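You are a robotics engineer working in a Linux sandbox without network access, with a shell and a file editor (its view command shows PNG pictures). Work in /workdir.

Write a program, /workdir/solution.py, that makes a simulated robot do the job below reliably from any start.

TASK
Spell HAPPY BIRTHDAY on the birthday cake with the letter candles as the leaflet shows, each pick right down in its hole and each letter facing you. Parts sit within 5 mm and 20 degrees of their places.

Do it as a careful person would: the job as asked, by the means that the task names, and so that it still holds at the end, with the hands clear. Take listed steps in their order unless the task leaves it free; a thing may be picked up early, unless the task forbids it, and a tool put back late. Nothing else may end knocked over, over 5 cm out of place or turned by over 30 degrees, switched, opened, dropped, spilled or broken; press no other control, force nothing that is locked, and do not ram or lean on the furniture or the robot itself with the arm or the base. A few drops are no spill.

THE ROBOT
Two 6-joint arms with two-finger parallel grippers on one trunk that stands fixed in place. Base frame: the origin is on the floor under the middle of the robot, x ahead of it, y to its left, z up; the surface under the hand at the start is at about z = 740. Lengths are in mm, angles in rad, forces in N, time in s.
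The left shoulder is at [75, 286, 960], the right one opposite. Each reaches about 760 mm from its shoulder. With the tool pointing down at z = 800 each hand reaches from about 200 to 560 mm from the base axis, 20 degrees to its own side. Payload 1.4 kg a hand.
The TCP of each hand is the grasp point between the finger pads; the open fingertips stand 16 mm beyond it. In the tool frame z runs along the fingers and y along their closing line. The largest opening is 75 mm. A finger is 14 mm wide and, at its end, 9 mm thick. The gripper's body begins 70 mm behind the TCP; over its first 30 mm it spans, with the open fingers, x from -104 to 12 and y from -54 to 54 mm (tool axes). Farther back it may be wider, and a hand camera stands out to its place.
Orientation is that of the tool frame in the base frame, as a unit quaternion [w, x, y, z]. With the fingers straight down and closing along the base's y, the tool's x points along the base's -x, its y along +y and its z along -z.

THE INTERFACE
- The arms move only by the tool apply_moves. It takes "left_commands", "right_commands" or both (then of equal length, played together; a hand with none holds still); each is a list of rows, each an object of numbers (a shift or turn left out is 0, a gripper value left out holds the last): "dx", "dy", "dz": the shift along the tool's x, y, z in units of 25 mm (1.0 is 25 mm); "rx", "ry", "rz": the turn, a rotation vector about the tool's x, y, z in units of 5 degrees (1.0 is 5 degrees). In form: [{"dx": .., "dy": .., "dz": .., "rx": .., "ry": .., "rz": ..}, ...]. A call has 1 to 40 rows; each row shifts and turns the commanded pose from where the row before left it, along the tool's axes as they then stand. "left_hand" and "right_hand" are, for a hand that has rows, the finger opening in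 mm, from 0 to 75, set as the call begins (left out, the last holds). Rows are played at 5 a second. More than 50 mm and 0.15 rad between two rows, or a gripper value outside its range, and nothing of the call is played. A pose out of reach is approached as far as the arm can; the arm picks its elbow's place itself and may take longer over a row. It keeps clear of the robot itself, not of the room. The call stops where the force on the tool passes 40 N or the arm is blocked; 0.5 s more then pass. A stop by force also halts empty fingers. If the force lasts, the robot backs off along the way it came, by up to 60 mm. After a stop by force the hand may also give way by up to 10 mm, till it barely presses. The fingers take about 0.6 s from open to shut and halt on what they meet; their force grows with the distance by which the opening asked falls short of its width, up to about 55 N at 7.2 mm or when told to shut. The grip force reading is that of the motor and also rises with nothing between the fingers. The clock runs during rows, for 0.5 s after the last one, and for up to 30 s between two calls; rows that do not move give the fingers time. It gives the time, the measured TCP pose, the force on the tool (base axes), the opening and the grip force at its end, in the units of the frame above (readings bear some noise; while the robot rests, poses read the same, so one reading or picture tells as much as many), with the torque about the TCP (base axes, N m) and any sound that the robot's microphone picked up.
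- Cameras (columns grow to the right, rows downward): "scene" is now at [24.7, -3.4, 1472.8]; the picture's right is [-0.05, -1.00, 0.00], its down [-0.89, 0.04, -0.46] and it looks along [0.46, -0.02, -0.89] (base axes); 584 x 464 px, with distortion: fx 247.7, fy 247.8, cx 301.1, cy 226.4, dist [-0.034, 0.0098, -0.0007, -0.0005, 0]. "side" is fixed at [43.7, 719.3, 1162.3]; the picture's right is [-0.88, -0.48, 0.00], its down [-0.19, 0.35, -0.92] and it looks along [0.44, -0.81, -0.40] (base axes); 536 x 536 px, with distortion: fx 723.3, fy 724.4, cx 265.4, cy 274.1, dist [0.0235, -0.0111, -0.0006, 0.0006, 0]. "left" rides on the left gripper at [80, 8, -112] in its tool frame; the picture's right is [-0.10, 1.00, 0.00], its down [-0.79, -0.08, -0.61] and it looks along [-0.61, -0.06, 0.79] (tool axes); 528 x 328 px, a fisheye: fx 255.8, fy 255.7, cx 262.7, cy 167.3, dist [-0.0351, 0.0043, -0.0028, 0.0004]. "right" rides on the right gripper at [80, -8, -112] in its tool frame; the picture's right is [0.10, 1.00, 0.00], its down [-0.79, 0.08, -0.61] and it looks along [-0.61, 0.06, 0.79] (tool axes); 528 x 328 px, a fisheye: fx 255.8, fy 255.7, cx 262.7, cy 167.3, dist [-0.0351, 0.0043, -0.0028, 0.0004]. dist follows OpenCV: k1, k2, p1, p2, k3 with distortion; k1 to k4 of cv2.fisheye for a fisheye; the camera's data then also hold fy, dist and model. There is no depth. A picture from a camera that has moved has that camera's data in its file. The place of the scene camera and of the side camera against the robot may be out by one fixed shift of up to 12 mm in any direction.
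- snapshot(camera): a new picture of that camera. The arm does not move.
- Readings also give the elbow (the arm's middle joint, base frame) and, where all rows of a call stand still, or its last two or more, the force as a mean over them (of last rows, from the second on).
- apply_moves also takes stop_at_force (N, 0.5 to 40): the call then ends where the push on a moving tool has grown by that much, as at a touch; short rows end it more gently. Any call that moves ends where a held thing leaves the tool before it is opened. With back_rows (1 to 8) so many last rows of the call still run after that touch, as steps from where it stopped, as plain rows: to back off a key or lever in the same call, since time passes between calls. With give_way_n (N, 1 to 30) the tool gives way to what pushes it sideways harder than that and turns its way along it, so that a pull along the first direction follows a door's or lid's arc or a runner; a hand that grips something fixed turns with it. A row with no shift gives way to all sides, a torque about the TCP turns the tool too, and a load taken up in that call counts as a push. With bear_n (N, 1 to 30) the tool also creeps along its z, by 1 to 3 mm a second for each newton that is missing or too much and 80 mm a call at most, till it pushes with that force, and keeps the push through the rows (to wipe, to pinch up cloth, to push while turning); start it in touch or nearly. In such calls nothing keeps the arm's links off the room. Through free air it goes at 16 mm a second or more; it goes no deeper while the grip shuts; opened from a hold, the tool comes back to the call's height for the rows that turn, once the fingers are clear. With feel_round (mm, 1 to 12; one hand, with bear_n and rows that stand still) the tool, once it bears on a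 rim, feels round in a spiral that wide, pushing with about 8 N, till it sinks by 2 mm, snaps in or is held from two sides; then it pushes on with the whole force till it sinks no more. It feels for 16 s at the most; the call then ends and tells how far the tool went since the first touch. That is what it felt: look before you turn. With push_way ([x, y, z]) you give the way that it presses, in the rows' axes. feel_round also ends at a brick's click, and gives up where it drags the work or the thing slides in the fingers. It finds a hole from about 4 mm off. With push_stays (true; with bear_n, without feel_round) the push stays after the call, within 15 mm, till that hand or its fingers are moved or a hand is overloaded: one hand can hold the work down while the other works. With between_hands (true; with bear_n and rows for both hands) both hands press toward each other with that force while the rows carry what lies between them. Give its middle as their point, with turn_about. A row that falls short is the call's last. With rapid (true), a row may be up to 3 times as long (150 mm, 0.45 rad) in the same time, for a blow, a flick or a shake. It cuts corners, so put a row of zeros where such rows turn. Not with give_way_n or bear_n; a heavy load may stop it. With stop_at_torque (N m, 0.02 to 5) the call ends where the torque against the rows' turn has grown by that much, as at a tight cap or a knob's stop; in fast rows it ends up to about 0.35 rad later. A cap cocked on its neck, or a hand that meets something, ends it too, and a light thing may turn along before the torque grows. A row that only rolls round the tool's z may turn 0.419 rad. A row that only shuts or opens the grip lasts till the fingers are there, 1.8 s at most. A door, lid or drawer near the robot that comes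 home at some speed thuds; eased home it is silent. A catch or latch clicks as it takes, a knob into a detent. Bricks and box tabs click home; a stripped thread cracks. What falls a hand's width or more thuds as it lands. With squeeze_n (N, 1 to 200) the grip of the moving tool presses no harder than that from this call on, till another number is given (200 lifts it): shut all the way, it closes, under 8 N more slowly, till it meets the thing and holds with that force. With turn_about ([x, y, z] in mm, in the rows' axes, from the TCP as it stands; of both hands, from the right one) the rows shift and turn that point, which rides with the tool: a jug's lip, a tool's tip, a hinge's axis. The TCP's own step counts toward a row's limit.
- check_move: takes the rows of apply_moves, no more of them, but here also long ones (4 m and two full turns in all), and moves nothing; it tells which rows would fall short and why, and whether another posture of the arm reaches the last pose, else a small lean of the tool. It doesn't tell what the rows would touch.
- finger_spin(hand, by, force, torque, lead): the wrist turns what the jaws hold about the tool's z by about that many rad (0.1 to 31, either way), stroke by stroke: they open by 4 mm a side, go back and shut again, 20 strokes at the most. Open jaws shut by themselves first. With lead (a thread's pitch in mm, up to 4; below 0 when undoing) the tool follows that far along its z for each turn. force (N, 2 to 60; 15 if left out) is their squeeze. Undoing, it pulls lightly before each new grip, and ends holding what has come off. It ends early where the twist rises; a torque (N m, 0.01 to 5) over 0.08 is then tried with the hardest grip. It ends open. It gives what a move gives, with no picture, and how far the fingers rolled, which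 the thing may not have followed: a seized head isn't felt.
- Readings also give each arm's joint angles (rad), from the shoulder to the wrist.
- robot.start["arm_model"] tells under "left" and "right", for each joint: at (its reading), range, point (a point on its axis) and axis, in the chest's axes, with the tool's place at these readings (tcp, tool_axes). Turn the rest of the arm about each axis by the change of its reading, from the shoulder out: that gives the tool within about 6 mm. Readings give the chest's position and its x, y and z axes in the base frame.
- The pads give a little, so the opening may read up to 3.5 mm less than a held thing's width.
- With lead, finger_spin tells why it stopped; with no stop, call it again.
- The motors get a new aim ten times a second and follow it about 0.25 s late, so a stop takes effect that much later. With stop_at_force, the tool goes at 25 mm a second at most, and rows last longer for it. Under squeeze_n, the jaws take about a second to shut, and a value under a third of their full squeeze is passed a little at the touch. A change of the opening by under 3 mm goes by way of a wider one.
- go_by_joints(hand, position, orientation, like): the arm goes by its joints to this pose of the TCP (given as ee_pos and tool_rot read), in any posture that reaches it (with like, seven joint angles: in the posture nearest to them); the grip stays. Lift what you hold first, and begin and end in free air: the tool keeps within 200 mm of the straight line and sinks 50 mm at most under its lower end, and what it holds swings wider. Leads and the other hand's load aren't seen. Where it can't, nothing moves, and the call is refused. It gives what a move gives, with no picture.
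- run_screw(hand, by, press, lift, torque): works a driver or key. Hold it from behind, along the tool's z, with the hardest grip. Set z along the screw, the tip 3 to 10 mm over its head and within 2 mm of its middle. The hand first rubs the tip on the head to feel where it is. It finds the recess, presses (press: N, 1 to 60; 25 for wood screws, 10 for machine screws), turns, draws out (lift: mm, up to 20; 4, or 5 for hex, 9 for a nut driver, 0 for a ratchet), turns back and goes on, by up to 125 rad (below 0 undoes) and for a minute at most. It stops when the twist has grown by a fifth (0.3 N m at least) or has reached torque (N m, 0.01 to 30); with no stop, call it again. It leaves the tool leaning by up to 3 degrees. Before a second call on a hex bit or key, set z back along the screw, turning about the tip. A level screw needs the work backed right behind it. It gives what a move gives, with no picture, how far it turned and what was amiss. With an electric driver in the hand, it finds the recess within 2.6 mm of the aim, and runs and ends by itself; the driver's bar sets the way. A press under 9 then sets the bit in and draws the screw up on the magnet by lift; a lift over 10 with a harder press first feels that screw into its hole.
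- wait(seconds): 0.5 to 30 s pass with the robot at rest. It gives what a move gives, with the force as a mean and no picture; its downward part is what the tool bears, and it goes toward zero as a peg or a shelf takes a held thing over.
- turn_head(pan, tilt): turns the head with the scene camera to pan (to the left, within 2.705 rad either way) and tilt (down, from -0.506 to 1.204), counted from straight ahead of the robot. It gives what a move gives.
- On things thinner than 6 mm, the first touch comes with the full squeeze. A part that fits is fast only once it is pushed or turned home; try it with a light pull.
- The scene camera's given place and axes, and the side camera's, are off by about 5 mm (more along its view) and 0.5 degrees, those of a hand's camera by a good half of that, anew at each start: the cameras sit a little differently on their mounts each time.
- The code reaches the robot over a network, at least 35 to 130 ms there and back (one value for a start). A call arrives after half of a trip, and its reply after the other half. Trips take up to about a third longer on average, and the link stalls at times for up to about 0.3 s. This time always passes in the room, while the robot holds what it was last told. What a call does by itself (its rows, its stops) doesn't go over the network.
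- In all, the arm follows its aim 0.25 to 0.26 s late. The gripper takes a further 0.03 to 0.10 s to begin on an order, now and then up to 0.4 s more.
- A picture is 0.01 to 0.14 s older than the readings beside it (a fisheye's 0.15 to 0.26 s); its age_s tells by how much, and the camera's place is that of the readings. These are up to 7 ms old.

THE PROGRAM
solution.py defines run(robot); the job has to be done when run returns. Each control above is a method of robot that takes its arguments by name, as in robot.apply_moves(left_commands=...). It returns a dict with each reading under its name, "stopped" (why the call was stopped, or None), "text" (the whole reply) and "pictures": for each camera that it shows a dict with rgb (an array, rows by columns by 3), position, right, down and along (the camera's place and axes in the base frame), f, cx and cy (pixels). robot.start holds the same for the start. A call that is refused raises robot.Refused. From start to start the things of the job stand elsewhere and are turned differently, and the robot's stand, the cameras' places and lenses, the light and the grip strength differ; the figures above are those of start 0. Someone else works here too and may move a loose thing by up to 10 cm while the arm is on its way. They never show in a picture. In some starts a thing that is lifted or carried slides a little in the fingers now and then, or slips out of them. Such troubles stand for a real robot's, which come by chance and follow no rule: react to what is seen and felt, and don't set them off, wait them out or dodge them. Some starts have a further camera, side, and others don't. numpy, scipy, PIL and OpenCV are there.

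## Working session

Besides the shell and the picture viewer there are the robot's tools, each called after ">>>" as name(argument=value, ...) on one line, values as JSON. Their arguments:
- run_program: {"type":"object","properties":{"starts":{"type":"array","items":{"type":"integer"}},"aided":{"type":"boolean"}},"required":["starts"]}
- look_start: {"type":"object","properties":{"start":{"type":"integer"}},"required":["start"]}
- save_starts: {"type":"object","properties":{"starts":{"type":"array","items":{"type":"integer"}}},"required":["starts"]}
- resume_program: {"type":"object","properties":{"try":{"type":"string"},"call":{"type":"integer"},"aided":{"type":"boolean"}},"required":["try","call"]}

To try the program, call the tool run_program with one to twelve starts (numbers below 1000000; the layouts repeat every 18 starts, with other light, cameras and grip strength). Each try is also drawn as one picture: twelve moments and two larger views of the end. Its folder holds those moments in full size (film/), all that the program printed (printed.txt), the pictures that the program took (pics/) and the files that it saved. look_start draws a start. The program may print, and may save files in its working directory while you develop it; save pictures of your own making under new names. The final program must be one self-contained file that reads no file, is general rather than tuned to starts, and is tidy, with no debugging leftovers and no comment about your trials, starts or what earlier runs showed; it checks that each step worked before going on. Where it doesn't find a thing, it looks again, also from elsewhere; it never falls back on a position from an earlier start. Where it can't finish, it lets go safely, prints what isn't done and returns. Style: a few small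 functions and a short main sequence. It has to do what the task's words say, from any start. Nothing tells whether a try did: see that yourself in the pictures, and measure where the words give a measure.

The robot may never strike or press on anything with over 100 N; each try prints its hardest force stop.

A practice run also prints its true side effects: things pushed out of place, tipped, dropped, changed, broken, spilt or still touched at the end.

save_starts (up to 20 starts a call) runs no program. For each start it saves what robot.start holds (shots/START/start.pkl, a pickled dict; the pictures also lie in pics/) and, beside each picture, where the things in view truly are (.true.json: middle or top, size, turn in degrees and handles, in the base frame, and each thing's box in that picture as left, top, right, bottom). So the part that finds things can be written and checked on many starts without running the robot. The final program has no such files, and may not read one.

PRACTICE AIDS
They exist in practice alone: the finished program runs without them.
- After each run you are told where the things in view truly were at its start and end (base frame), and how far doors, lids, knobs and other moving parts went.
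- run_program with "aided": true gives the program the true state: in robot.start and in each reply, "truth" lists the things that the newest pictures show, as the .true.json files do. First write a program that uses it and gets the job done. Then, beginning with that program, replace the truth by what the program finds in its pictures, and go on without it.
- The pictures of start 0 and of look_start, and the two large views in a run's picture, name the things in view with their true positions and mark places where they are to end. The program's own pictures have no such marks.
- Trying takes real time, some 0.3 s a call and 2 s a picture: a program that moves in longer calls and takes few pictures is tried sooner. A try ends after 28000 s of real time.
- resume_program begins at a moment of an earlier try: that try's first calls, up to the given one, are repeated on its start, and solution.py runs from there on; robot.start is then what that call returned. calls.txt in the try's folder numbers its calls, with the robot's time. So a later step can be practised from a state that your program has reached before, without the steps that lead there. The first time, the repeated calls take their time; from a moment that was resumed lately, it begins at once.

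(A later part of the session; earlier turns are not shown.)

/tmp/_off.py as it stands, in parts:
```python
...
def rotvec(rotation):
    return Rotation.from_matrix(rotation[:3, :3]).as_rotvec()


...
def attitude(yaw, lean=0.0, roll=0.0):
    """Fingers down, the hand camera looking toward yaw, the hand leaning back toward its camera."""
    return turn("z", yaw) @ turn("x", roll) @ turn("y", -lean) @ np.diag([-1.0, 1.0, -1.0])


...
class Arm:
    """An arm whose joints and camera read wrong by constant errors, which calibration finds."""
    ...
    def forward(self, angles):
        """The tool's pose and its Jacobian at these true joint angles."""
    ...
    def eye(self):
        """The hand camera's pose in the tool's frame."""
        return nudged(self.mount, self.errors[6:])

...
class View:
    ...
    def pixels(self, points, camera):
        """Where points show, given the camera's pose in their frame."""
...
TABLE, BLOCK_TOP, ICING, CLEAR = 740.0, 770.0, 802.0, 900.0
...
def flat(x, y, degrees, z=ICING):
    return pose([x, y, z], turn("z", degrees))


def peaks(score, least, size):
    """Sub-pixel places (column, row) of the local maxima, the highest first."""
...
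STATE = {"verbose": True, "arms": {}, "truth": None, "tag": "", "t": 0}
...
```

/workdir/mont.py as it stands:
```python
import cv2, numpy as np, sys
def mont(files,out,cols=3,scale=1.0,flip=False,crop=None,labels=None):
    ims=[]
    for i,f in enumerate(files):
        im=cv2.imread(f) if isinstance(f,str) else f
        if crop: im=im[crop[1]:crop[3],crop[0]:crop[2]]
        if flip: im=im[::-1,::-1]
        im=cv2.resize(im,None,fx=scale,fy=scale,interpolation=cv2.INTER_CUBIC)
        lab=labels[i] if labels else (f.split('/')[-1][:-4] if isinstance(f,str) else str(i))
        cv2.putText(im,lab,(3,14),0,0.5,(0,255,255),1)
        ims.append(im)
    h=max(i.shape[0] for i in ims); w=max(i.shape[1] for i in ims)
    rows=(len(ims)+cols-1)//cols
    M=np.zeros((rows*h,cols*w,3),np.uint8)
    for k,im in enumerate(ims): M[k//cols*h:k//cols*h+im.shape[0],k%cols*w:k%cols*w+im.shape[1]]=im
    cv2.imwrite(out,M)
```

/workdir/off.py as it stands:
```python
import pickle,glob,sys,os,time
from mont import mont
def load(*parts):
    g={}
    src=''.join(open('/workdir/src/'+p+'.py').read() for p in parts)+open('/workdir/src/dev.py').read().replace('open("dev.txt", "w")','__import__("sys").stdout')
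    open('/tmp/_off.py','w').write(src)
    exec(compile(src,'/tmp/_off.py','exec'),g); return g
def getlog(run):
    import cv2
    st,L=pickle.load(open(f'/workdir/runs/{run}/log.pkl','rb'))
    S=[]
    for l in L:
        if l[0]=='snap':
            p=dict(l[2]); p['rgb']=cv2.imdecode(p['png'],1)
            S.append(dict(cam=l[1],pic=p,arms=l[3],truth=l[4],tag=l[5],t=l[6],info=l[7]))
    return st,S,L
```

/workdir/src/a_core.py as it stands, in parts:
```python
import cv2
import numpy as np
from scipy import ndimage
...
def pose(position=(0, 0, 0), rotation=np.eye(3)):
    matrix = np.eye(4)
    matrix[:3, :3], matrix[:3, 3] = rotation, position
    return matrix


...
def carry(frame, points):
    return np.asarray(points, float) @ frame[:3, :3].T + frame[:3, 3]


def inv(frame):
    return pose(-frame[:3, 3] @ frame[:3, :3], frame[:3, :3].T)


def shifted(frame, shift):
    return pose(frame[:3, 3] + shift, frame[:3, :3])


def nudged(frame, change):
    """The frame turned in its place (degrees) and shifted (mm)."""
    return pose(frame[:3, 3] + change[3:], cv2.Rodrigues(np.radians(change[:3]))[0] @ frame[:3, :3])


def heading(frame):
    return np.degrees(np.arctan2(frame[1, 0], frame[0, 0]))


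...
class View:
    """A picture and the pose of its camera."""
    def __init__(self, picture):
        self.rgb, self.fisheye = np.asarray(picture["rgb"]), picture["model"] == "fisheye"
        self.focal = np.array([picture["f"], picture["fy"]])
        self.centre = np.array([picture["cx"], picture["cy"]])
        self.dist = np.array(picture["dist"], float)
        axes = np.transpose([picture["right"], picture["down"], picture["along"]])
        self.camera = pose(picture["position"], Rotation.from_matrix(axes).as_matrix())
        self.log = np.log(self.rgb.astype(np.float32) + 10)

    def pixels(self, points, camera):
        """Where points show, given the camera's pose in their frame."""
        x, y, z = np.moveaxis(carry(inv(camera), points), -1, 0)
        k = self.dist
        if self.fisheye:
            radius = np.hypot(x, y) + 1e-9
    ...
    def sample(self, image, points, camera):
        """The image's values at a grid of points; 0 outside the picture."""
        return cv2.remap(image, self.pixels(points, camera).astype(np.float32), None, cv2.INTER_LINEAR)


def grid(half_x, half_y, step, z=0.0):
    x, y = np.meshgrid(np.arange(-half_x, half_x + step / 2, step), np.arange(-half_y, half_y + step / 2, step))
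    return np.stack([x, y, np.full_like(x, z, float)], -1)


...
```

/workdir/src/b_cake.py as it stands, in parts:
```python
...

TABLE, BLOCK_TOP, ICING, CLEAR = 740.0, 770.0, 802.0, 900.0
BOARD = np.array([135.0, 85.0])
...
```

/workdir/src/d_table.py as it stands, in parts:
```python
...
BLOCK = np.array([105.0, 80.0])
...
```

View /workdir/v/a.png

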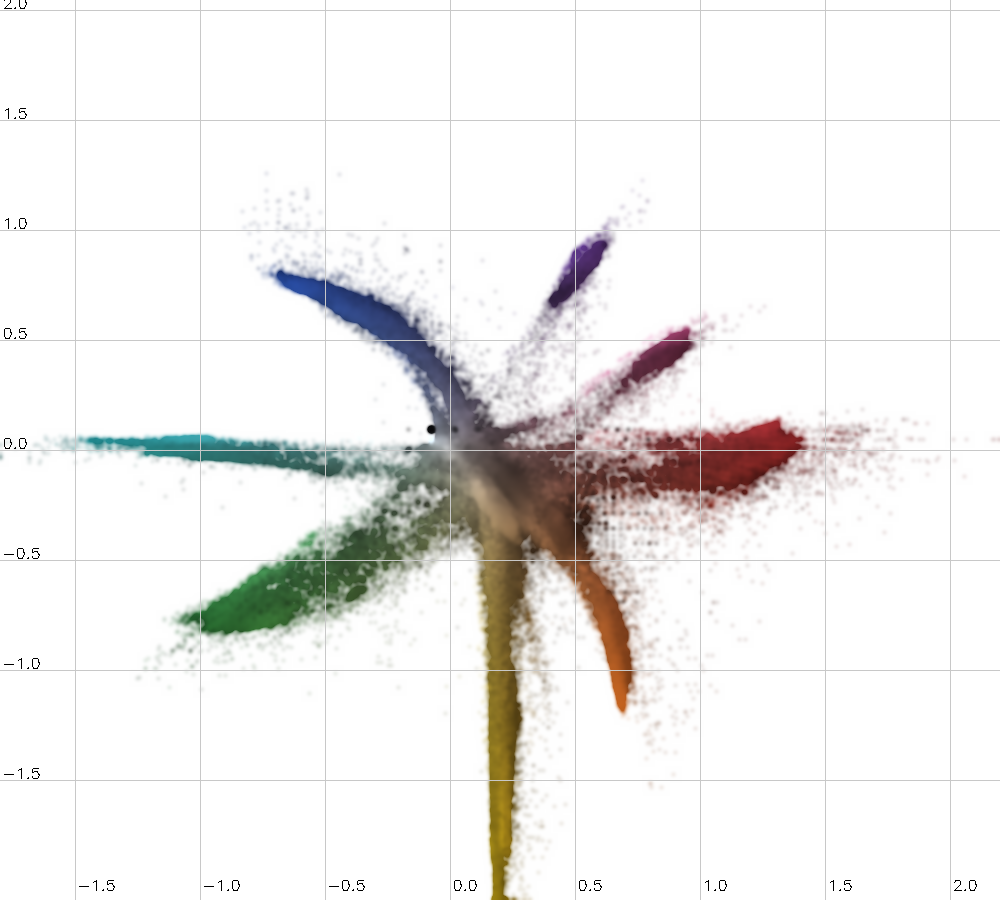

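```bash
cd /workdir && cat > src/f_candle.py <<'E'


# ---------------------------------------------------------------- candles in a picture
# A candle's frame: x along its writing, y toward its back, z up from the point of its pick.

MIDDLE = np.array([0.0, 0.0, 41.0])
SUNK = 20.0  # how deep a pick stands in a hole
BOWL = [(-1, 0), (-1, 1), (0.25, 1), (0.8, 0.92), (1, 0.74), (0.8, 0.56), (0.25, 0.48), (-1, 0.48)]
STROKES = {
    "H": [[(-1, 0), (-1, 1)], [(1, 0), (1, 1)], [(-1, 0.5), (1, 0.5)]],
    "A": [[(-1, 0), (0, 1), (1, 0)], [(-0.6, 0.33), (0.6, 0.33)]],
    "P": [BOWL],
    "Y": [[(-1, 1), (0, 0.5), (1, 1)], [(0, 0.5), (0, 0)]],
    "B": [[(-1, 0), (-1, 1), (0.2, 1), (0.7, 0.92), (0.85, 0.76), (0.7, 0.6), (0.2, 0.52), (-1, 0.52)],
          [(0.2, 0.52), (0.8, 0.44), (1, 0.26), (0.8, 0.08), (0.3, 0), (-1, 0)]],
    "I": [[(0, 0), (0, 1)], [(-0.6, 0), (0.6, 0)], [(-0.6, 1), (0.6, 1)]],
    "R": [BOWL, [(0, 0.48), (1, 0)]],
    "T": [[(-1, 1), (1, 1)], [(0, 0), (0, 1)]],
    "D": [[(-1, 0), (-1, 1), (-0.1, 1), (0.65, 0.86), (1, 0.5), (0.65, 0.14), (-0.1, 0), (-1, 0)]]}
HUES = {"H": (0.66, 0.16), "A": (0.52, 0.43), "P": (0.13, 0.26), "Y": (0.18, 0.57), "B": (0.61, 0.30),
        "I": (0.34, 0.17), "R": (0.12, 0.43), "T": (0.50, 0.18), "D": (0.52, 0.28)}  # shares of red and green
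BACKDROPS = [(0.333, 0.333), (0.42, 0.34), (0.40, 0.31)]  # white or grey, pale wood, dark wood
SHAPE = dict(w=7.7, h=21.4, r=2.3, t=4.0)  #DEV


def solids(letter):
    """The letter as convex pieces, each given by its corner points."""
    S = SHAPE
    angles = np.arange(8) * np.pi / 4
    cap = np.array([[S["r"] * np.cos(a), y, S["r"] * np.sin(a)] for a in angles for y in (-S["t"], S["t"])])
    return np.array([np.concatenate([cap + MIDDLE + [S["w"] * u, 0, S["h"] * (v - 0.5)] for u, v in ends])
                     for line in STROKES[letter] for ends in zip(line, line[1:])])


def tints(view):
    """For each letter, how well each pixel has its colour, from 0 to 1."""
    rgb = (view.rgb.astype(np.float32) + 3) / view.white
    shares = rgb / rgb.sum(2, keepdims=True)
    gaps = {name: np.linalg.norm(shares - np.float32([r, g, 1 - r - g]), axis=2)
            for name, (r, g) in [*HUES.items(), *enumerate(BACKDROPS)]}
    found = {}
    for letter in HUES:
        rival = np.min([gap for name, gap in gaps.items() if name not in (letter, "D")], 0)
        found[letter] = np.clip(0.5 + 1.2 * (rival - gaps[letter]) / (rival + gaps[letter]), 0, 1)
    found["D"] *= 1 - cv2.dilate(np.maximum(found["H"], found["B"]), np.ones((5, 5)))
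    return found


class Patch:
    """A small square of a picture round one letter, as a camera aimed straight at it would see it."""
    HALF, STEP = 26.0, 0.8

    def __init__(self, view, letter, point):
        ray = point - view.camera[:3, 3]
        self.distance, self.solids = np.linalg.norm(ray), solids(letter)
        facing = Rotation.align_vectors([ray, view.camera[:3, 0]], [[0, 0, 1], [1, 0, 0]], [np.inf, 1])[0]
        self.camera = pose(view.camera[:3, 3], facing.as_matrix())
        points = carry(self.camera, grid(self.HALF, self.HALF, self.STEP, self.distance))
        others = np.max([tint for name, tint in view.tints.items() if name not in (letter, "D")], 0)
        self.seen = cv2.GaussianBlur(view.sample(view.tints[letter], points, view.camera), (0, 0), 0.8)
        self.weight = view.sample(1 - cv2.dilate(others, np.ones((3, 3))), points, view.camera)

    def drawn(self, candle):
        points = carry(inv(self.camera) @ candle, self.solids)
        fine = 3 * (points[..., :2] * self.distance / points[..., 2:] + self.HALF) / self.STEP + 1
        image = np.zeros(np.multiply(self.seen.shape, 3), np.uint8)
        for piece in np.int32(fine * 16):
            cv2.fillConvexPoly(image, cv2.convexHull(piece), 255, shift=4)
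        small = cv2.resize(image, self.seen.shape, interpolation=cv2.INTER_AREA)
        return cv2.GaussianBlur(small.astype(np.float32) / 255, (0, 0), 1.1)

    def overlap(self, candle):
        drawn = self.drawn(candle)
        return np.sum(self.weight * np.minimum(drawn, self.seen)) / (np.sum(self.weight * np.maximum(drawn, self.seen)) + 20)


def fit_candle(views, letter, guess, spread, rounds=6):
    """The candle's pose that best explains the pictures, and how well it does in the worst of them (0 to 1)."""
    centred = guess @ pose(MIDDLE)
    patches = [Patch(view, letter, centred[:3, 3]) for view in views]

    def placed(change):
        return nudged(centred, change) @ pose(-MIDDLE)

    def misses(change):
        images = [0.7 * patch.weight * (patch.drawn(placed(change)) - patch.seen) for patch in patches]
        return np.r_[np.ravel(images), change / spread]

    change, steps = np.zeros(6), np.diag([3, 3, 3, 0.7, 0.7, 0.7])
    for _ in range(rounds):
        slopes = np.transpose([(misses(change + step) - misses(change - step)) / (2 * step.sum()) for step in steps])
        step = np.linalg.lstsq(slopes, -misses(change), rcond=None)[0]
        change = min((change + size * step for size in (0, 0.5, 1, 2, 4)), key=lambda c: np.sum(misses(c) ** 2))
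    STATE["patches"] = patches  #DEV
    return placed(change), min(patch.overlap(placed(change)) for patch in patches)


def blobs(view, letter, frame, half):
    """Where the letter's colour gathers on a level rectangle, the strongest place first."""
    step = 1.5
    plan = view.sample(view.tints[letter], carry(frame, grid(*half, step)), view.camera)
    spots = peaks(cv2.GaussianBlur(plan, (0, 0), 9 / step), 0.15, 15) * step - half
    return carry(frame, np.c_[spots, np.zeros(len(spots))])


def standing(views, letter, block, half):
    """The pose of a candle that stands upright within a rectangle of a block, or None."""
    fits = [fit_candle(views, letter, flat(*(spot - MIDDLE)[:2], heading(block), BLOCK_TOP - SUNK), [2, 2, 10, 10, 10, 2])
            for spot in blobs(views[-1], letter, shifted(block, MIDDLE - [0, 0, SUNK]), half)[:3]]
    candle, overlap = max(fits, key=lambda fit: fit[1], default=(None, 0))
    STATE["overlap"] = [round(float(f[1]), 2) for f in fits]  #DEV
    return candle if overlap > 0.5 else None
E
python - <<'E'
s=open('src/a_core.py').read()
s=s.replace('import cv2\n','from functools import cached_property\n\nimport cv2\n',1)
s=s.replace('''        self.log = np.log(self.rgb.astype(np.float32) + 10)
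''','''        self.log = np.log(self.rgb.astype(np.float32) + 10)
        self.white = np.float32([1.07, 1, 0.9])

    @cached_property
    def tints(self):
        return tints(self)
''')
open('src/a_core.py','w').write(s)
E
cat > /tmp/t.py <<'E'
import sys; sys.path.insert(0,'/workdir')
from off import *
globals().update(load('a_core','b_cake','f_candle'))
np.set_printoptions(precision=2)
N=dict(red='H',yellow='A',blue='P',green='Y',orange='B',purple='I',teal='R',pink='T',brown='D')
st,S,L=getlog('007_start16'); ims=[]; D=[]
for e in S:
    if e['tag']!='face': continue
    v=View(e['pic']); a=e['arms'][e['cam']]; v.camera=a['tool']@a['eye']; t=e['info']['thing']; k=N[t['name'].split()[0]]
    v.white=np.exp(np.float32([.07,0,-.1] if e['cam']=='left' else [.04,0,-.05]))
    t0=time.time(); c=standing([v],k,flat(*t['centre'][:2],t['yaw'],770),np.array([30,30]))
    p=STATE['patches'][0]
    if c is None: print(k,STATE['overlap']); continue
    d=p.drawn(c); pts=carry(p.camera,grid(p.HALF,p.HALF,p.STEP,p.distance)); rgb=(v.sample(v.rgb,pts,v.camera)+3.)/v.white; q=np.median((rgb/rgb.sum(2,keepdims=True))[d>.9],0)
    print(k,STATE['overlap'],c[:3,3]-[*t['centre'][:2],750],round(heading(c)-t['yaw']),q,round(time.time()-t0,2))
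    ims.append((np.dstack([d,p.seen,p.seen*0+.4*(1-p.weight)])*255).astype(np.uint8)); D.append((v,k,c))
mont(ims,'v/a.png',cols=7,scale=3.4,flip=True)
def cost():
    tot=0
    for v,k,c in D:
        c2,o=fit_candle([v],k,c,[2,2,10,10,10,.1],2); tot+=o
    return tot/len(D)
print(cost())
for key,d in (('w',.3),('h',.7),('r',.25),('t',.5)):
    r=[]
    for sg in (-1,1):
        SHAPE[key]+=sg*d; r.append(round(float(cost()),3)); SHAPE[key]-=sg*d
    print(key,r)
E
python /tmp/t.py
```

```text
A [0.8] [ 6.74 -6.01 -2.25] 1 [0.53 0.41 0.06] 0.29
P []
Y [0.74] [ 9.45 -6.93 -3.63] 0 [0.25 0.52 0.23] 0.23
B []
R []
H [0.81] [ 8.28 -8.2  -1.43] -2 [0.64 0.19 0.17] 0.26
H [0.88] [ -2.28 -10.84   0.68] 0 [0.68 0.16 0.16] 0.27
P []
I [0.87] [ -3.66 -11.93   1.52] 0 [0.35 0.18 0.47] 0.21
T []
D []
A [0.85] [ -1.34 -13.78  -1.55] 1 [0.53 0.43 0.04] 0.26
Y []
0.82778406
w [0.824, 0.823]
h [0.829, 0.821]
r [0.849, 0.796]
t [0.837, 0.816]
```

View /workdir/v/a.png

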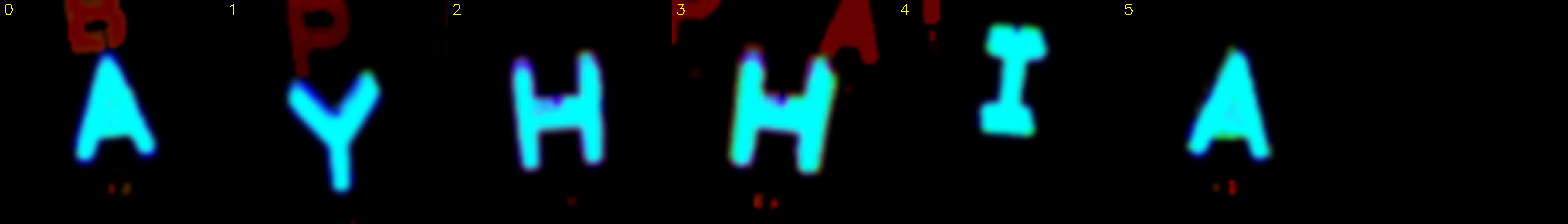

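```bash
cd /workdir && sed -i 's|cv2.GaussianBlur(plan, (0, 0), 9 / step)|ndimage.gaussian_filter(plan, 9 / step, mode="constant")|; s/SHAPE = dict(w=7.7, h=21.4, r=2.3, t=4.0)/SHAPE = dict(w=7.7, h=21.2, r=2.05, t=3.8)/' src/f_candle.py && python /tmp/t.py
```

```text
A [0.83] [ 5.1  -6.   -1.57] 0 [0.53 0.41 0.06] 0.29
P [0.66] [ 7.08 -6.56 -1.57] 1 [0.19 0.28 0.53] 0.27
Y [0.79] [ 7.34 -7.05 -2.79] 1 [0.24 0.53 0.23] 0.3
B [0.87] [ 5.4  -8.26 -1.45] 1 [0.61 0.3  0.1 ] 0.28
R [0.84] [ 6.67 -5.34 -2.25] 2 [0.16 0.43 0.42] 0.26
H [0.85] [ 6.42 -8.13 -0.66] -1 [0.65 0.19 0.17] 0.15
H [0.88] [ -3.06 -10.56   0.92] 3 [0.68 0.16 0.16] 0.18
P [0.84, 0.85] [ -1.63 -10.83   0.04] 1 [0.15 0.27 0.58] 0.21
I [0.88, 0.86] [ -4.4  -11.87   1.8 ] 2 [0.35 0.18 0.47] 0.17
T [0.87] [ -4.58 -12.82   1.86] 4 [0.5  0.18 0.32] 0.16
D [0.22]
A [0.86] [ -3.41 -13.41  -0.6 ] 1 [0.53 0.43 0.04] 0.16
Y [0.86] [ -1.25 -13.42   0.27] 2 [0.21 0.56 0.23] 0.2
0.83513695
w [0.831, 0.826]
h [0.83, 0.834]
r [0.835, 0.816]
t [0.835, 0.828]
```

View /workdir/v/a.png

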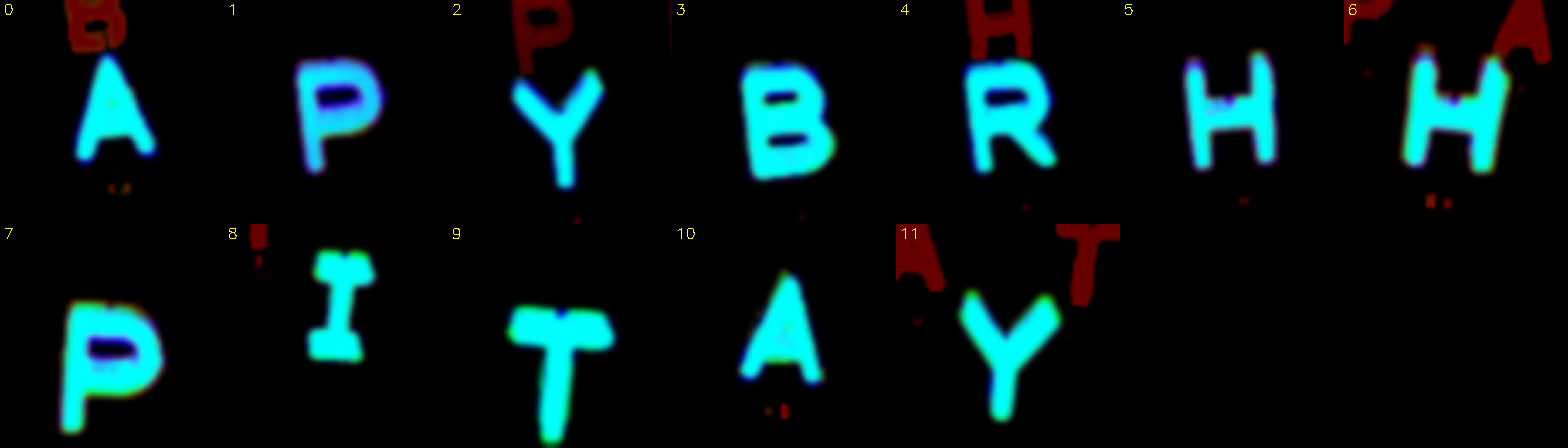

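```bash
cd /workdir && python - <<'E'
s=open('src/f_candle.py').read()
s=s.replace('''if name not in (letter, "D")], 0)
        found''','''if name != letter], 0)
        found''')
a=s.index('HUES = '); b=s.index('BACKDROPS')
s=s[:a]+'''HUES = {"H": (0.65, 0.175), "A": (0.53, 0.42), "P": (0.17, 0.275), "Y": (0.22, 0.54), "B": (0.61, 0.30),
        "I": (0.35, 0.18), "R": (0.16, 0.43), "T": (0.50, 0.18), "D": (0.52, 0.29)}  # shares of red and green
'''+s[b:]
s=s.replace('''SHAPE = dict(w=7.7, h=21.2, r=2.05, t=3.8)  #DEV\n''','').replace('    S = SHAPE\n','').replace('S["r"]','2.0').replace('(-S["t"], S["t"])','(-3.7, 3.7)').replace('S["w"]','7.6').replace('S["h"]','21.4')
open('src/f_candle.py','w').write(s)
E
cat > /tmp/t.py <<'E'
import sys; sys.path.insert(0,'/workdir')
from off import *
globals().update(load('a_core','b_cake','d_table','f_candle'))
np.set_printoptions(precision=1)
N=dict(red='H',yellow='A',blue='P',green='Y',orange='B',purple='I',teal='R',pink='T',brown='D')
ims=[]
WH={('2','left'):(.07,-.12),('2','right'):(.09,-.14),('6','left'):(.09,-.09),('6','right'):(.1,-.11),('10','left'):(.04,-.06),('10','right'):(.04,-.09)}
for s in ('2','6','10'):
  st,S,L=getlog('009_start'+s)
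  for h in ('left','right'):
    V=[]
    for e in S:
        if e['tag']!='block' or e['cam']!=h: continue
        v=View(e['pic']); a=e['arms'][h]; v.camera=a['tool']@a['eye']; w=WH[s,h]; v.white=np.exp(np.float32([w[0],0,w[1]])); V.append(v); block=e['info']['block']; T=e['truth']
    print(s,h,len(V))
    if not V: continue
    out=[]
    for k in HUES:
        t=[t for t in S[0]['truth'] if 'letter' in t['name'] and N[t['name'].split()[0]]==k and (t['centre'][1]>0)==(h=='left')]
        c=standing(V[:1],k,block,BLOCK); o1=STATE['overlap']
        if c is None or not t: out.append(f"{k}{'MISSED' if t else '' if c is None else 'FALSE'}{o1}"); continue
        c2,o=fit_candle(V[:3],k,c,[2,2,10,10,10,3])
        out.append(f"{k}{o1}{c[:3,3]-[*t[0]['centre'][:2],750]}{c2[:3,3]-[*t[0]['centre'][:2],750]}{heading(c2)-t[0]['yaw']:.0f}")
    print(' ',' '.join(out))
    if h=='right':
        v=V[0]; ims+=[v.rgb[:170,130:400,::-1].copy(),cv2.cvtColor((v.tints['D'][:170,130:400]*255).astype(np.uint8),cv2.COLOR_GRAY2BGR)]
mont(ims,'v/a.png',cols=2,scale=2,flip=True)
E
python /tmp/t.py
```

```text
2 left 4
  H[0.82][-7.3 12.5 -0.4][-8.1 12.3  0.3]-3 A[0.86][-4.9 11.9 -0.4][-7.3 12.8  2.7]1 P[0.78][-5.2 12.2 -1.6][-9.6 12.1  0.9]-0 Y[0.86][-5.7 11.2 -0.7][-8.7 13.4  4.9]0 B[0.79][-2.8 12.1 -2.5][-6.3 14.8  1.2]22 I[] R[0.87][-7.1 11.4 -0.9][-8.3 11.6  2.7]0 T[] D[]
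2 right 4
  H[0.82][10.9 13.3 -0.3][6.9 9.7 4.4]-0 A[0.82][11.2 14.8 -0. ][ 9.4 15.3  2.2]3 P[0.9][ 9.5 14.9 -0.4][ 8.6 16.6 -1.4]-16 Y[0.82][13.  13.5  0.3][ 8.9 10.7  5.9]2 B[] I[0.85][15.7 12.   0.4][11.2 10.7  6.5]0 R[] T[0.77][14.5 14.6  0.9][ 9.3 12.2  4.2]0 D[0.55][12.2 14.7 -2.3][ 8.8 12.1  0.8]-1
6 left 4
  H[0.69][ 2.3  9.6 -1.2][ 5.5  8.5 -4.9]-5 A[0.78][ 2.3  9.9 -0.6][ 4.5  8.5 -3.1]7 P[0.82][ 1.7  9.7 -0.8][ 3.5  8.5 -3.1]1 Y[0.81][ 1.2  9.1 -0.1][ 2.7  8.9 -0.6]2 B[0.74][ 3.2 10.  -1.2][ 9.4  5.8 -7.3]8 I[] R[0.6][ 6.2 10.2 -1.2][12.4  9.1 -4.8]-6 T[] D[]
6 right 4
  H[0.82][ 6.6  2.5 -0.5][4.9 1.9 1.6]1 A[0.82][ 8.3  3.7 -0.8][8.4 5.4 0. ]3 P[0.89][ 6.3  3.8 -0.6][ 9.1  7.8 -4.3]-15 Y[0.82][8.1 3.3 0.2][6.  2.9 3.7]2 B[] I[0.84][9.3 0.7 0.2][7.3 0.6 3.8]2 R[] T[0.83][ 9.3  2.4 -0.4][5.9 2.  2.1]0 DMISSED[0.42]
10 left 4
  H[0.73][ 4.4  1.9 -1.2][2.6 1.6 1.8]-4 A[0.81][ 4.3  1.  -0.7][2.2 2.3 3. ]-1 P[0.72][ 5.1  0.4 -1.6][0.7 0.2 2. ]1 Y[0.78][ 3.8  0.2 -0.9][1.1 0.7 4.7]-1 B[0.79][ 7.6 -0.2 -3. ][ 7.4 -0.9 -1.6]22 I[] R[0.86][ 3.3  1.7 -1. ][1.4 1.6 2.7]1 T[] D[]
10 right 3
  H[0.83][ 8.9  3.2 -0.2][ 2.7 -2.3  6.4]-1 A[0.84][10.5  4.5 -0.4][5.4 2.5 5.9]-1 P[0.89][10.   4.9 -0.4][ 9.2  6.1 -0.6]-16 Y[0.86][10.7  3.5 -0. ][ 4.3 -1.7  8.4]3 B[] I[0.85][11.9  2.4  0.4][5.7 0.4 9. ]2 R[] T[0.79][11.3  3.4  0.3][ 2.4 -0.1  7.9]1 D[0.54, 0.35][ 9.5  4.5 -1.2][6.2 1.8 1.3]-0
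```

View /workdir/v/a.png

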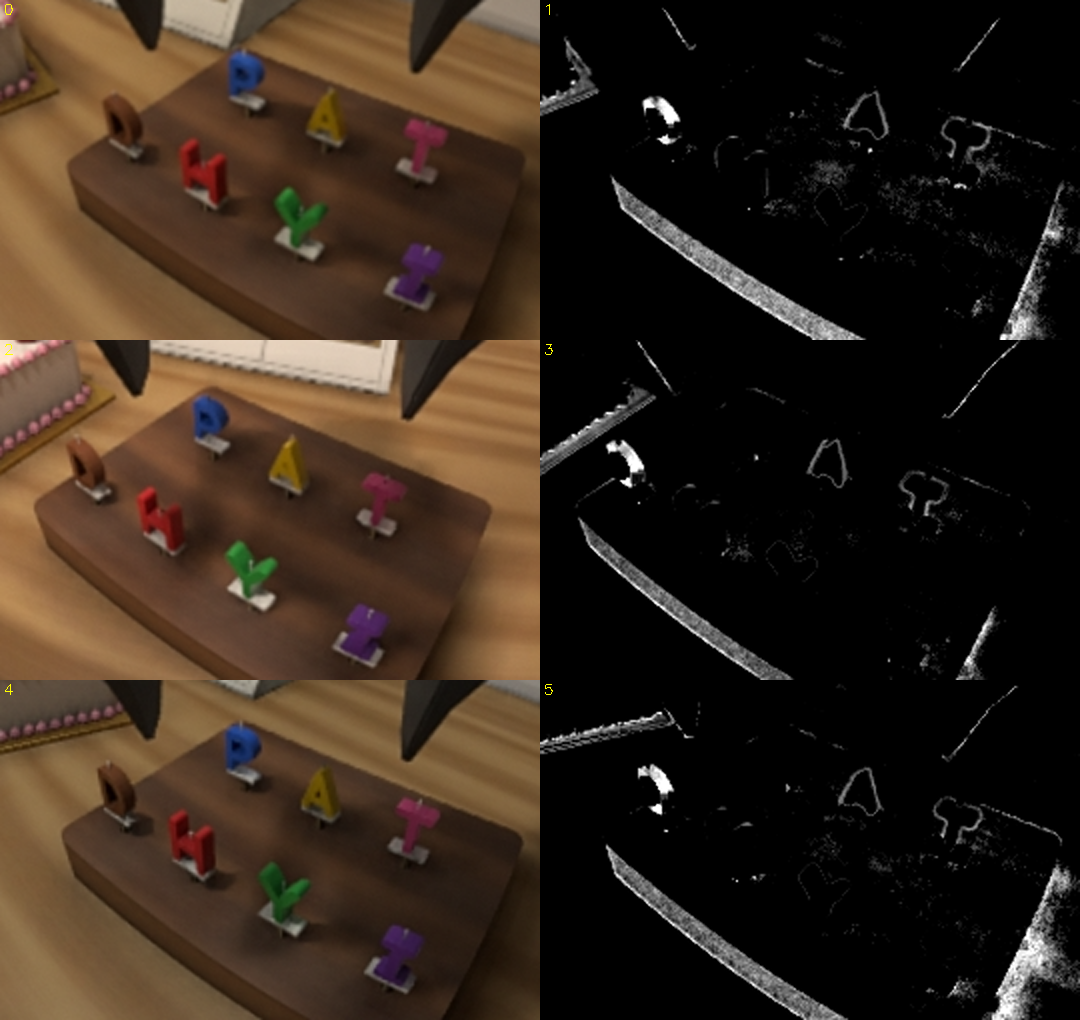

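```bash
cd /workdir && python - <<'E'
s=open('src/f_candle.py').read()
s=s.replace('''    found["D"] *= 1 - cv2.dilate(np.maximum(found["H"], found["B"]), np.ones((5, 5)))
''','''    found["D"] = np.minimum(found["D"] + found["B"], 1)  # in shade, brown can't be told from orange
''')
s=s.replace('if name not in (letter, "D")], 0)\n        self.seen','if name not in (letter, "B", "D")], 0)\n        self.seen')
s=s.replace('BACKDROPS = [(0.333, 0.333), (0.42, 0.34), (0.40, 0.31)]  # white or grey, pale wood, dark wood','BACKDROPS = [(0.333, 0.333), (0.42, 0.34), (0.48, 0.335), (0.42, 0.31)]  # white or grey, and woods')
open('src/f_candle.py','w').write(s)
s=open('/tmp/t.py').read()
s=s.replace('''        c2,o=fit_candle(V[:3],k,c,[2,2,10,10,10,3])
        out.append(f"{k}{o1}{c[:3,3]-[*t[0]['centre'][:2],750]}{c2[:3,3]-[*t[0]['centre'][:2],750]}{heading(c2)-t[0]['yaw']:.0f}")''','''        c0=flat(*c[:2,3],t[0]['yaw'],750); r=[fit_candle([v],k,c0,[.1,.1,.1,10,10,.01]) for v in V]
        out.append(f"\\n    {k}{o1} "+' '.join(f"{(inv(block)@c2)[:2,3]-carry(inv(block),[*t[0]['centre'][:2],750])[:2]}{o:.2f}" if o>.5 else '-' for c2,o in r))''').replace("('2','6','10')","('2','10')")
s=s.replace("print(s,h,len(V))","print(s,h,[(inv(block)@v.camera)[:3,3].round().tolist() for v in V])")
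open('/tmp/t.py','w').write(s)
E
python /tmp/t.py
```

```text
2 left [[-87.0, -165.0, 187.0], [-130.0, -59.0, 149.0], [-87.0, -52.0, 145.0], [-92.0, 19.0, 139.0]]
  
    H[0.83] [-14.9  -4.9]0.80 [-15.6  -6.3]0.84 [-12.6  -9.1]0.81 [-14.8 -10.6]0.59 
    A[0.82] [-12.9  -3.1]0.78 [-16.5  -4.3]0.64 [-11.   -7.9]0.66 [-13.8  -7.8]0.63 
    P[0.78] [-14.7  -4.6]0.77 [-15.9  -5.7]0.87 [-12.5  -8.6]0.90 [-15.   -9.2]0.83 
    Y[0.86] [-13.  -4.]0.84 [-13.9  -5.6]0.81 [-10.8  -9.2]0.80 [-12.8 -10.3]0.74 
    B[0.79] [-15.4  -3.2]0.74 - [-13.9  -7.1]0.79 [-15.5  -7.3]0.74 I[] 
    R[0.87] [-13.2  -5.1]0.86 [-13.7  -6.8]0.82 [-11.5  -9.9]0.75 [-12.7 -11.9]0.76 T[] DFALSE[0.85]
2 right [[87.0, -165.0, 188.0], [26.0, -60.0, 150.0], [135.0, -50.0, 146.0], [87.0, -11.0, 150.0]]
  
    H[0.83] [-12.7  10.8]0.82 [-13.9   9.7]0.58 [-14.5   6.6]0.62 [-14.9   8.4]0.62 
    A[0.81] [-14.6  11.6]0.78 [-16.   11.9]0.84 [-14.6   7.3]0.80 [-17.9  10.6]0.81 
    P[0.9] [-14.3   9.9]0.89 [-16.7  10. ]0.89 - [-18.1   9.2]0.85 
    Y[0.82] [-13.2  13.5]0.81 - [-14.3   8.2]0.77 [-16.1   9.4]0.71 B[] 
    I[0.84] [-12.1  16.2]0.83 - [-12.6  10.2]0.82 - R[] 
    T[0.79] [-14.8  15.3]0.78 [-16.1  15.1]0.78 [-15.1   9.7]0.81 [-19.   12.9]0.78 
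    D[0.61, 0.25] [-11.2   9.7]0.55 - - -
10 left [[-87.0, -165.0, 189.0], [-130.0, -59.0, 152.0], [-85.0, -50.0, 150.0], [-91.0, 20.0, 152.0]]
  
    H[0.74] [-2.9  3.1]0.68 [-1.6  2. ]0.76 [1.9 0.9]0.79 [-1.9 -2. ]0.67 
    A[0.74] [-1.7  3.1]0.70 [-1.9  1.6]0.64 [ 3.5 -1.2]0.68 [-0.3 -2. ]0.63 
    P[0.72] [-1.8  3.3]0.69 [-1.3  1.7]0.85 [3.2 0.6]0.88 [-0.5 -1.2]0.78 
    Y[0.78] [-1.3  2.7]0.77 [0.5 0.8]0.76 [ 4.6 -1.7]0.80 [ 0.6 -3.9]0.68 
    B[0.79] [-2.3  3.6]0.70 - [3.8 1.3]0.73 [-0.8 -0.3]0.66 I[] 
    R[0.86] [-2.1  2.6]0.85 [-0.3  0.7]0.80 [ 2.1 -1.4]0.65 [-0.  -4.1]0.73 T[] DFALSE[0.86]
10 right [[86.0, -167.0, 188.0], [25.0, -59.0, 154.0], [138.0, -52.0, 148.0]]
  
    H[0.84] [-2.1  8.8]0.83 [-1.7  6.8]0.64 [-5.5  2.1]0.64 
    A[0.8] [-3.3 10. ]0.77 [-4.1  9.8]0.85 [-6.3  4.1]0.77 
    P[0.89] [-3.8 10. ]0.88 [-5.7  9. ]0.89 - 
    Y[0.86] [-2.9 10.6]0.85 - [-5.5  3.1]0.84 B[] 
    I[0.84] [-2.  12.1]0.84 - [-4.9  4.1]0.84 R[] 
    T[0.81] [-3.1 11.4]0.80 [-4.1 11. ]0.74 [-5.9  4.4]0.82 
    D[0.56, 0.23] [-1.8  8.1]0.53 - -
```

View /workdir/v/a.png

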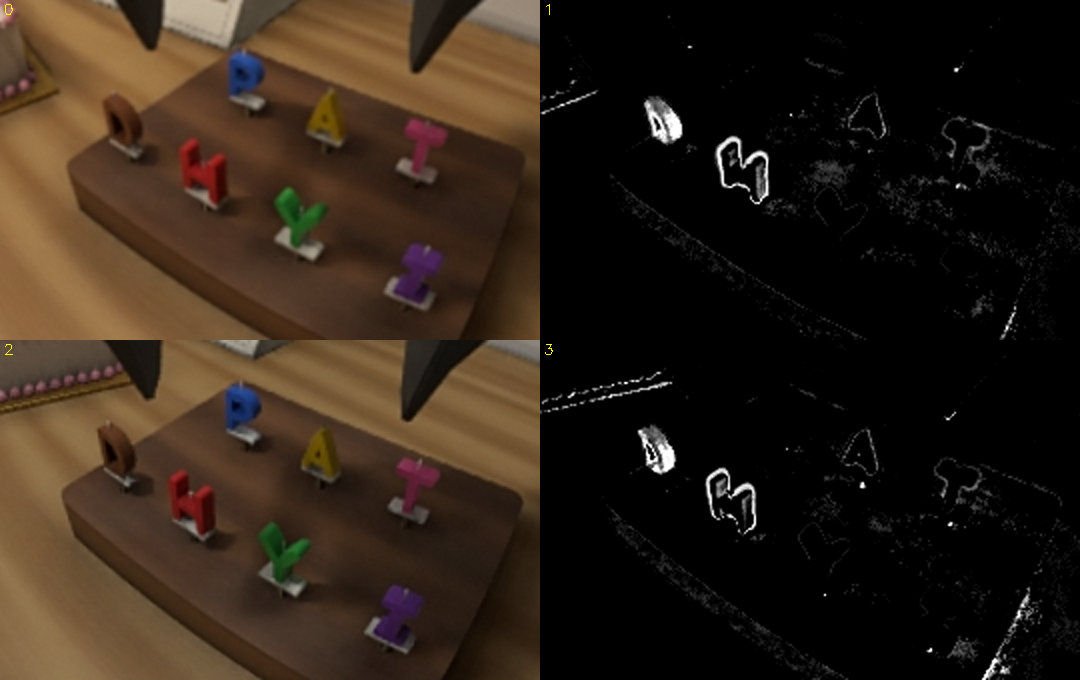

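```bash
cd /workdir && sed -i 's/740.0, 770.0, 802.0, 900.0/740.0, 770.0, 800.0, 900.0/' src/b_cake.py && cat > /tmp/t2.py <<'E'
import sys; sys.path.insert(0,'/workdir')
from off import *
globals().update(load('a_core','b_cake'))
np.set_printoptions(precision=2)
D=pickle.load(open('pnp2.pkl','rb'))
class Rb: pass
for s in (0,7,13,16):
    rb=Rb(); rb.start=pickle.load(open(f'shots/{s}/start.pkl','rb')); st,S,L=getlog(f'006_start{s}')
    for h in ('left','right'):
        arm=Arm(rb,h); G=[o for o in D if o['s']==s and o['h']==h and o['n']>=8]
        E=[];A=[]
        for o in G:
            cake=o['cake'].copy(); cake[2,3]=800; q=o['arm']['joints']; fr,J0=arm.forward(q)
            W=cake@o['cam']; rd=fr@arm.mount; e=np.r_[W[:3,3]-rd[:3,3],rotvec(W@inv(rd))]
            J=J0.copy(); J[:3]+=np.cross(J[3:].T,rd[:3,3]-fr[:3,3]).T
            com=carry(fr,[0,0,-130]); lever=(J0[:3]+np.cross(J0[3:].T,com-fr[:3,3]).T)[2]
            sg=np.sign(q-S[o['k']-1]['arms'][h]['joints'])
            a=[J,np.r_[rd[:3,:3],np.zeros((3,3))],np.r_[np.zeros((3,3)),rd[:3,:3]],np.r_[np.eye(3),np.zeros((3,3))],np.r_[np.cross([0,0,1],rd[:3,3]-cake[:3,3]),0,0,1][:,None],-(J*lever/400)[:,1:5],J*sg]
            E.append(e);A.append(np.hstack(a))
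        w=np.array([1,1,1,200,200,200.]); A=np.array(A);E=np.array(E)
        for sag,bl in ((1e-6,1e-6),(.03,1e-6),(.03,.01)):
            pri=1/np.r_[[0.05]*6,[5]*3,[0.006]*3,1,1,.2,0.006,[sag]*4,[bl]*6]; ok=np.ones(len(E),bool)
            for it in range(3):
                M=np.vstack([(A[ok]*w[:,None]).reshape(-1,A.shape[2]),np.diag(pri)]); y=np.r_[(E[ok]*w).ravel(),np.zeros(len(pri))]
                x=np.linalg.lstsq(M,y,rcond=None)[0]; r=E-A@x; ok=np.linalg.norm(r*w,axis=1)<12
            print(s,h[0],ok.sum(),'rms',round((r[ok]*w).std(),2),end=' ')
            if bl>1e-3: print('sag',np.degrees(x[16:20]),'play',np.degrees(x[20:]))
E
python /tmp/t2.py
```

```text
0 l 22 rms 0.77 0 l 22 rms 0.76 0 l 22 rms 0.59 sag [0.09 1.08 0.21 0.04] play [-0.18 -0.04 -0.01 -0.05 -0.01 -0.04]
0 r 19 rms 0.77 0 r 19 rms 0.72 0 r 19 rms 0.61 sag [-0.98  1.81  0.46 -0.04] play [-0.14 -0.08 -0.07  0.03 -0.11 -0.02]
7 l 20 rms 0.8 7 l 20 rms 0.79 7 l 20 rms 0.66 sag [0.12 0.19 0.55 0.4 ] play [-0.14 -0.02 -0.08 -0.06 -0.02 -0.01]
7 r 21 rms 0.75 7 r 21 rms 0.72 7 r 21 rms 0.55 sag [-0.38  1.34  0.77 -0.05] play [-0.17 -0.07 -0.09  0.02 -0.06 -0.07]
13 l 19 rms 0.73 13 l 19 rms 0.65 13 l 19 rms 0.58 sag [ 1.32 -0.49  0.59  1.23] play [-0.12  0.02 -0.   -0.04  0.01 -0.02]
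13 r 17 rms 0.69 13 r 17 rms 0.68 13 r 17 rms 0.59 sag [ 0.52 -0.17  0.82 -0.02] play [-0.07 -0.04 -0.07 -0.04 -0.08 -0.13]
16 l 18 rms 0.67 16 l 18 rms 0.63 16 l 18 rms 0.53 sag [ 0.47 -0.4   0.02  0.1 ] play [-0.1   0.07 -0.01 -0.03  0.02 -0.04]
16 r 20 rms 0.89 16 r 20 rms 0.88 16 r 20 rms 0.73 sag [-0.77  1.31  0.64 -0.17] play [-0.2  -0.    0.06  0.09 -0.02 -0.01]
```

```bash
cd /workdir && cat > /tmp/t2.py <<'E'
import sys; sys.path.insert(0,'/workdir')
from off import *
globals().update(load('a_core','b_cake'))
st,S,L=getlog('007_start16'); ims=[]
for k in (35,36,37,38,52):
    e=S[k]; v=View(e['pic']); a=e['arms']['left']; cam=a['tool']@a['eye']
    F=a['tool']@inv(pose([0,0,45],attitude(0,20))); 
    Y,Z=np.meshgrid(np.arange(-10,10,.125),np.arange(24,-14,-.125)); P=carry(F,np.stack([Y*0,Y,Z],-1))
    im=cv2.remap(v.rgb,v.pixels(P,cam).astype(np.float32),None,cv2.INTER_CUBIC); lg=np.log(im+10.)
    ims.append(im[:,:,::-1].copy()); ims.append(cv2.cvtColor(np.clip((lg[...,1]-lg[...,2])*450,0,255).astype(np.uint8),cv2.COLOR_GRAY2BGR))
mont(ims,'v/a.png',cols=10)
E
python /tmp/t2.py
```

```text
(no output)
```

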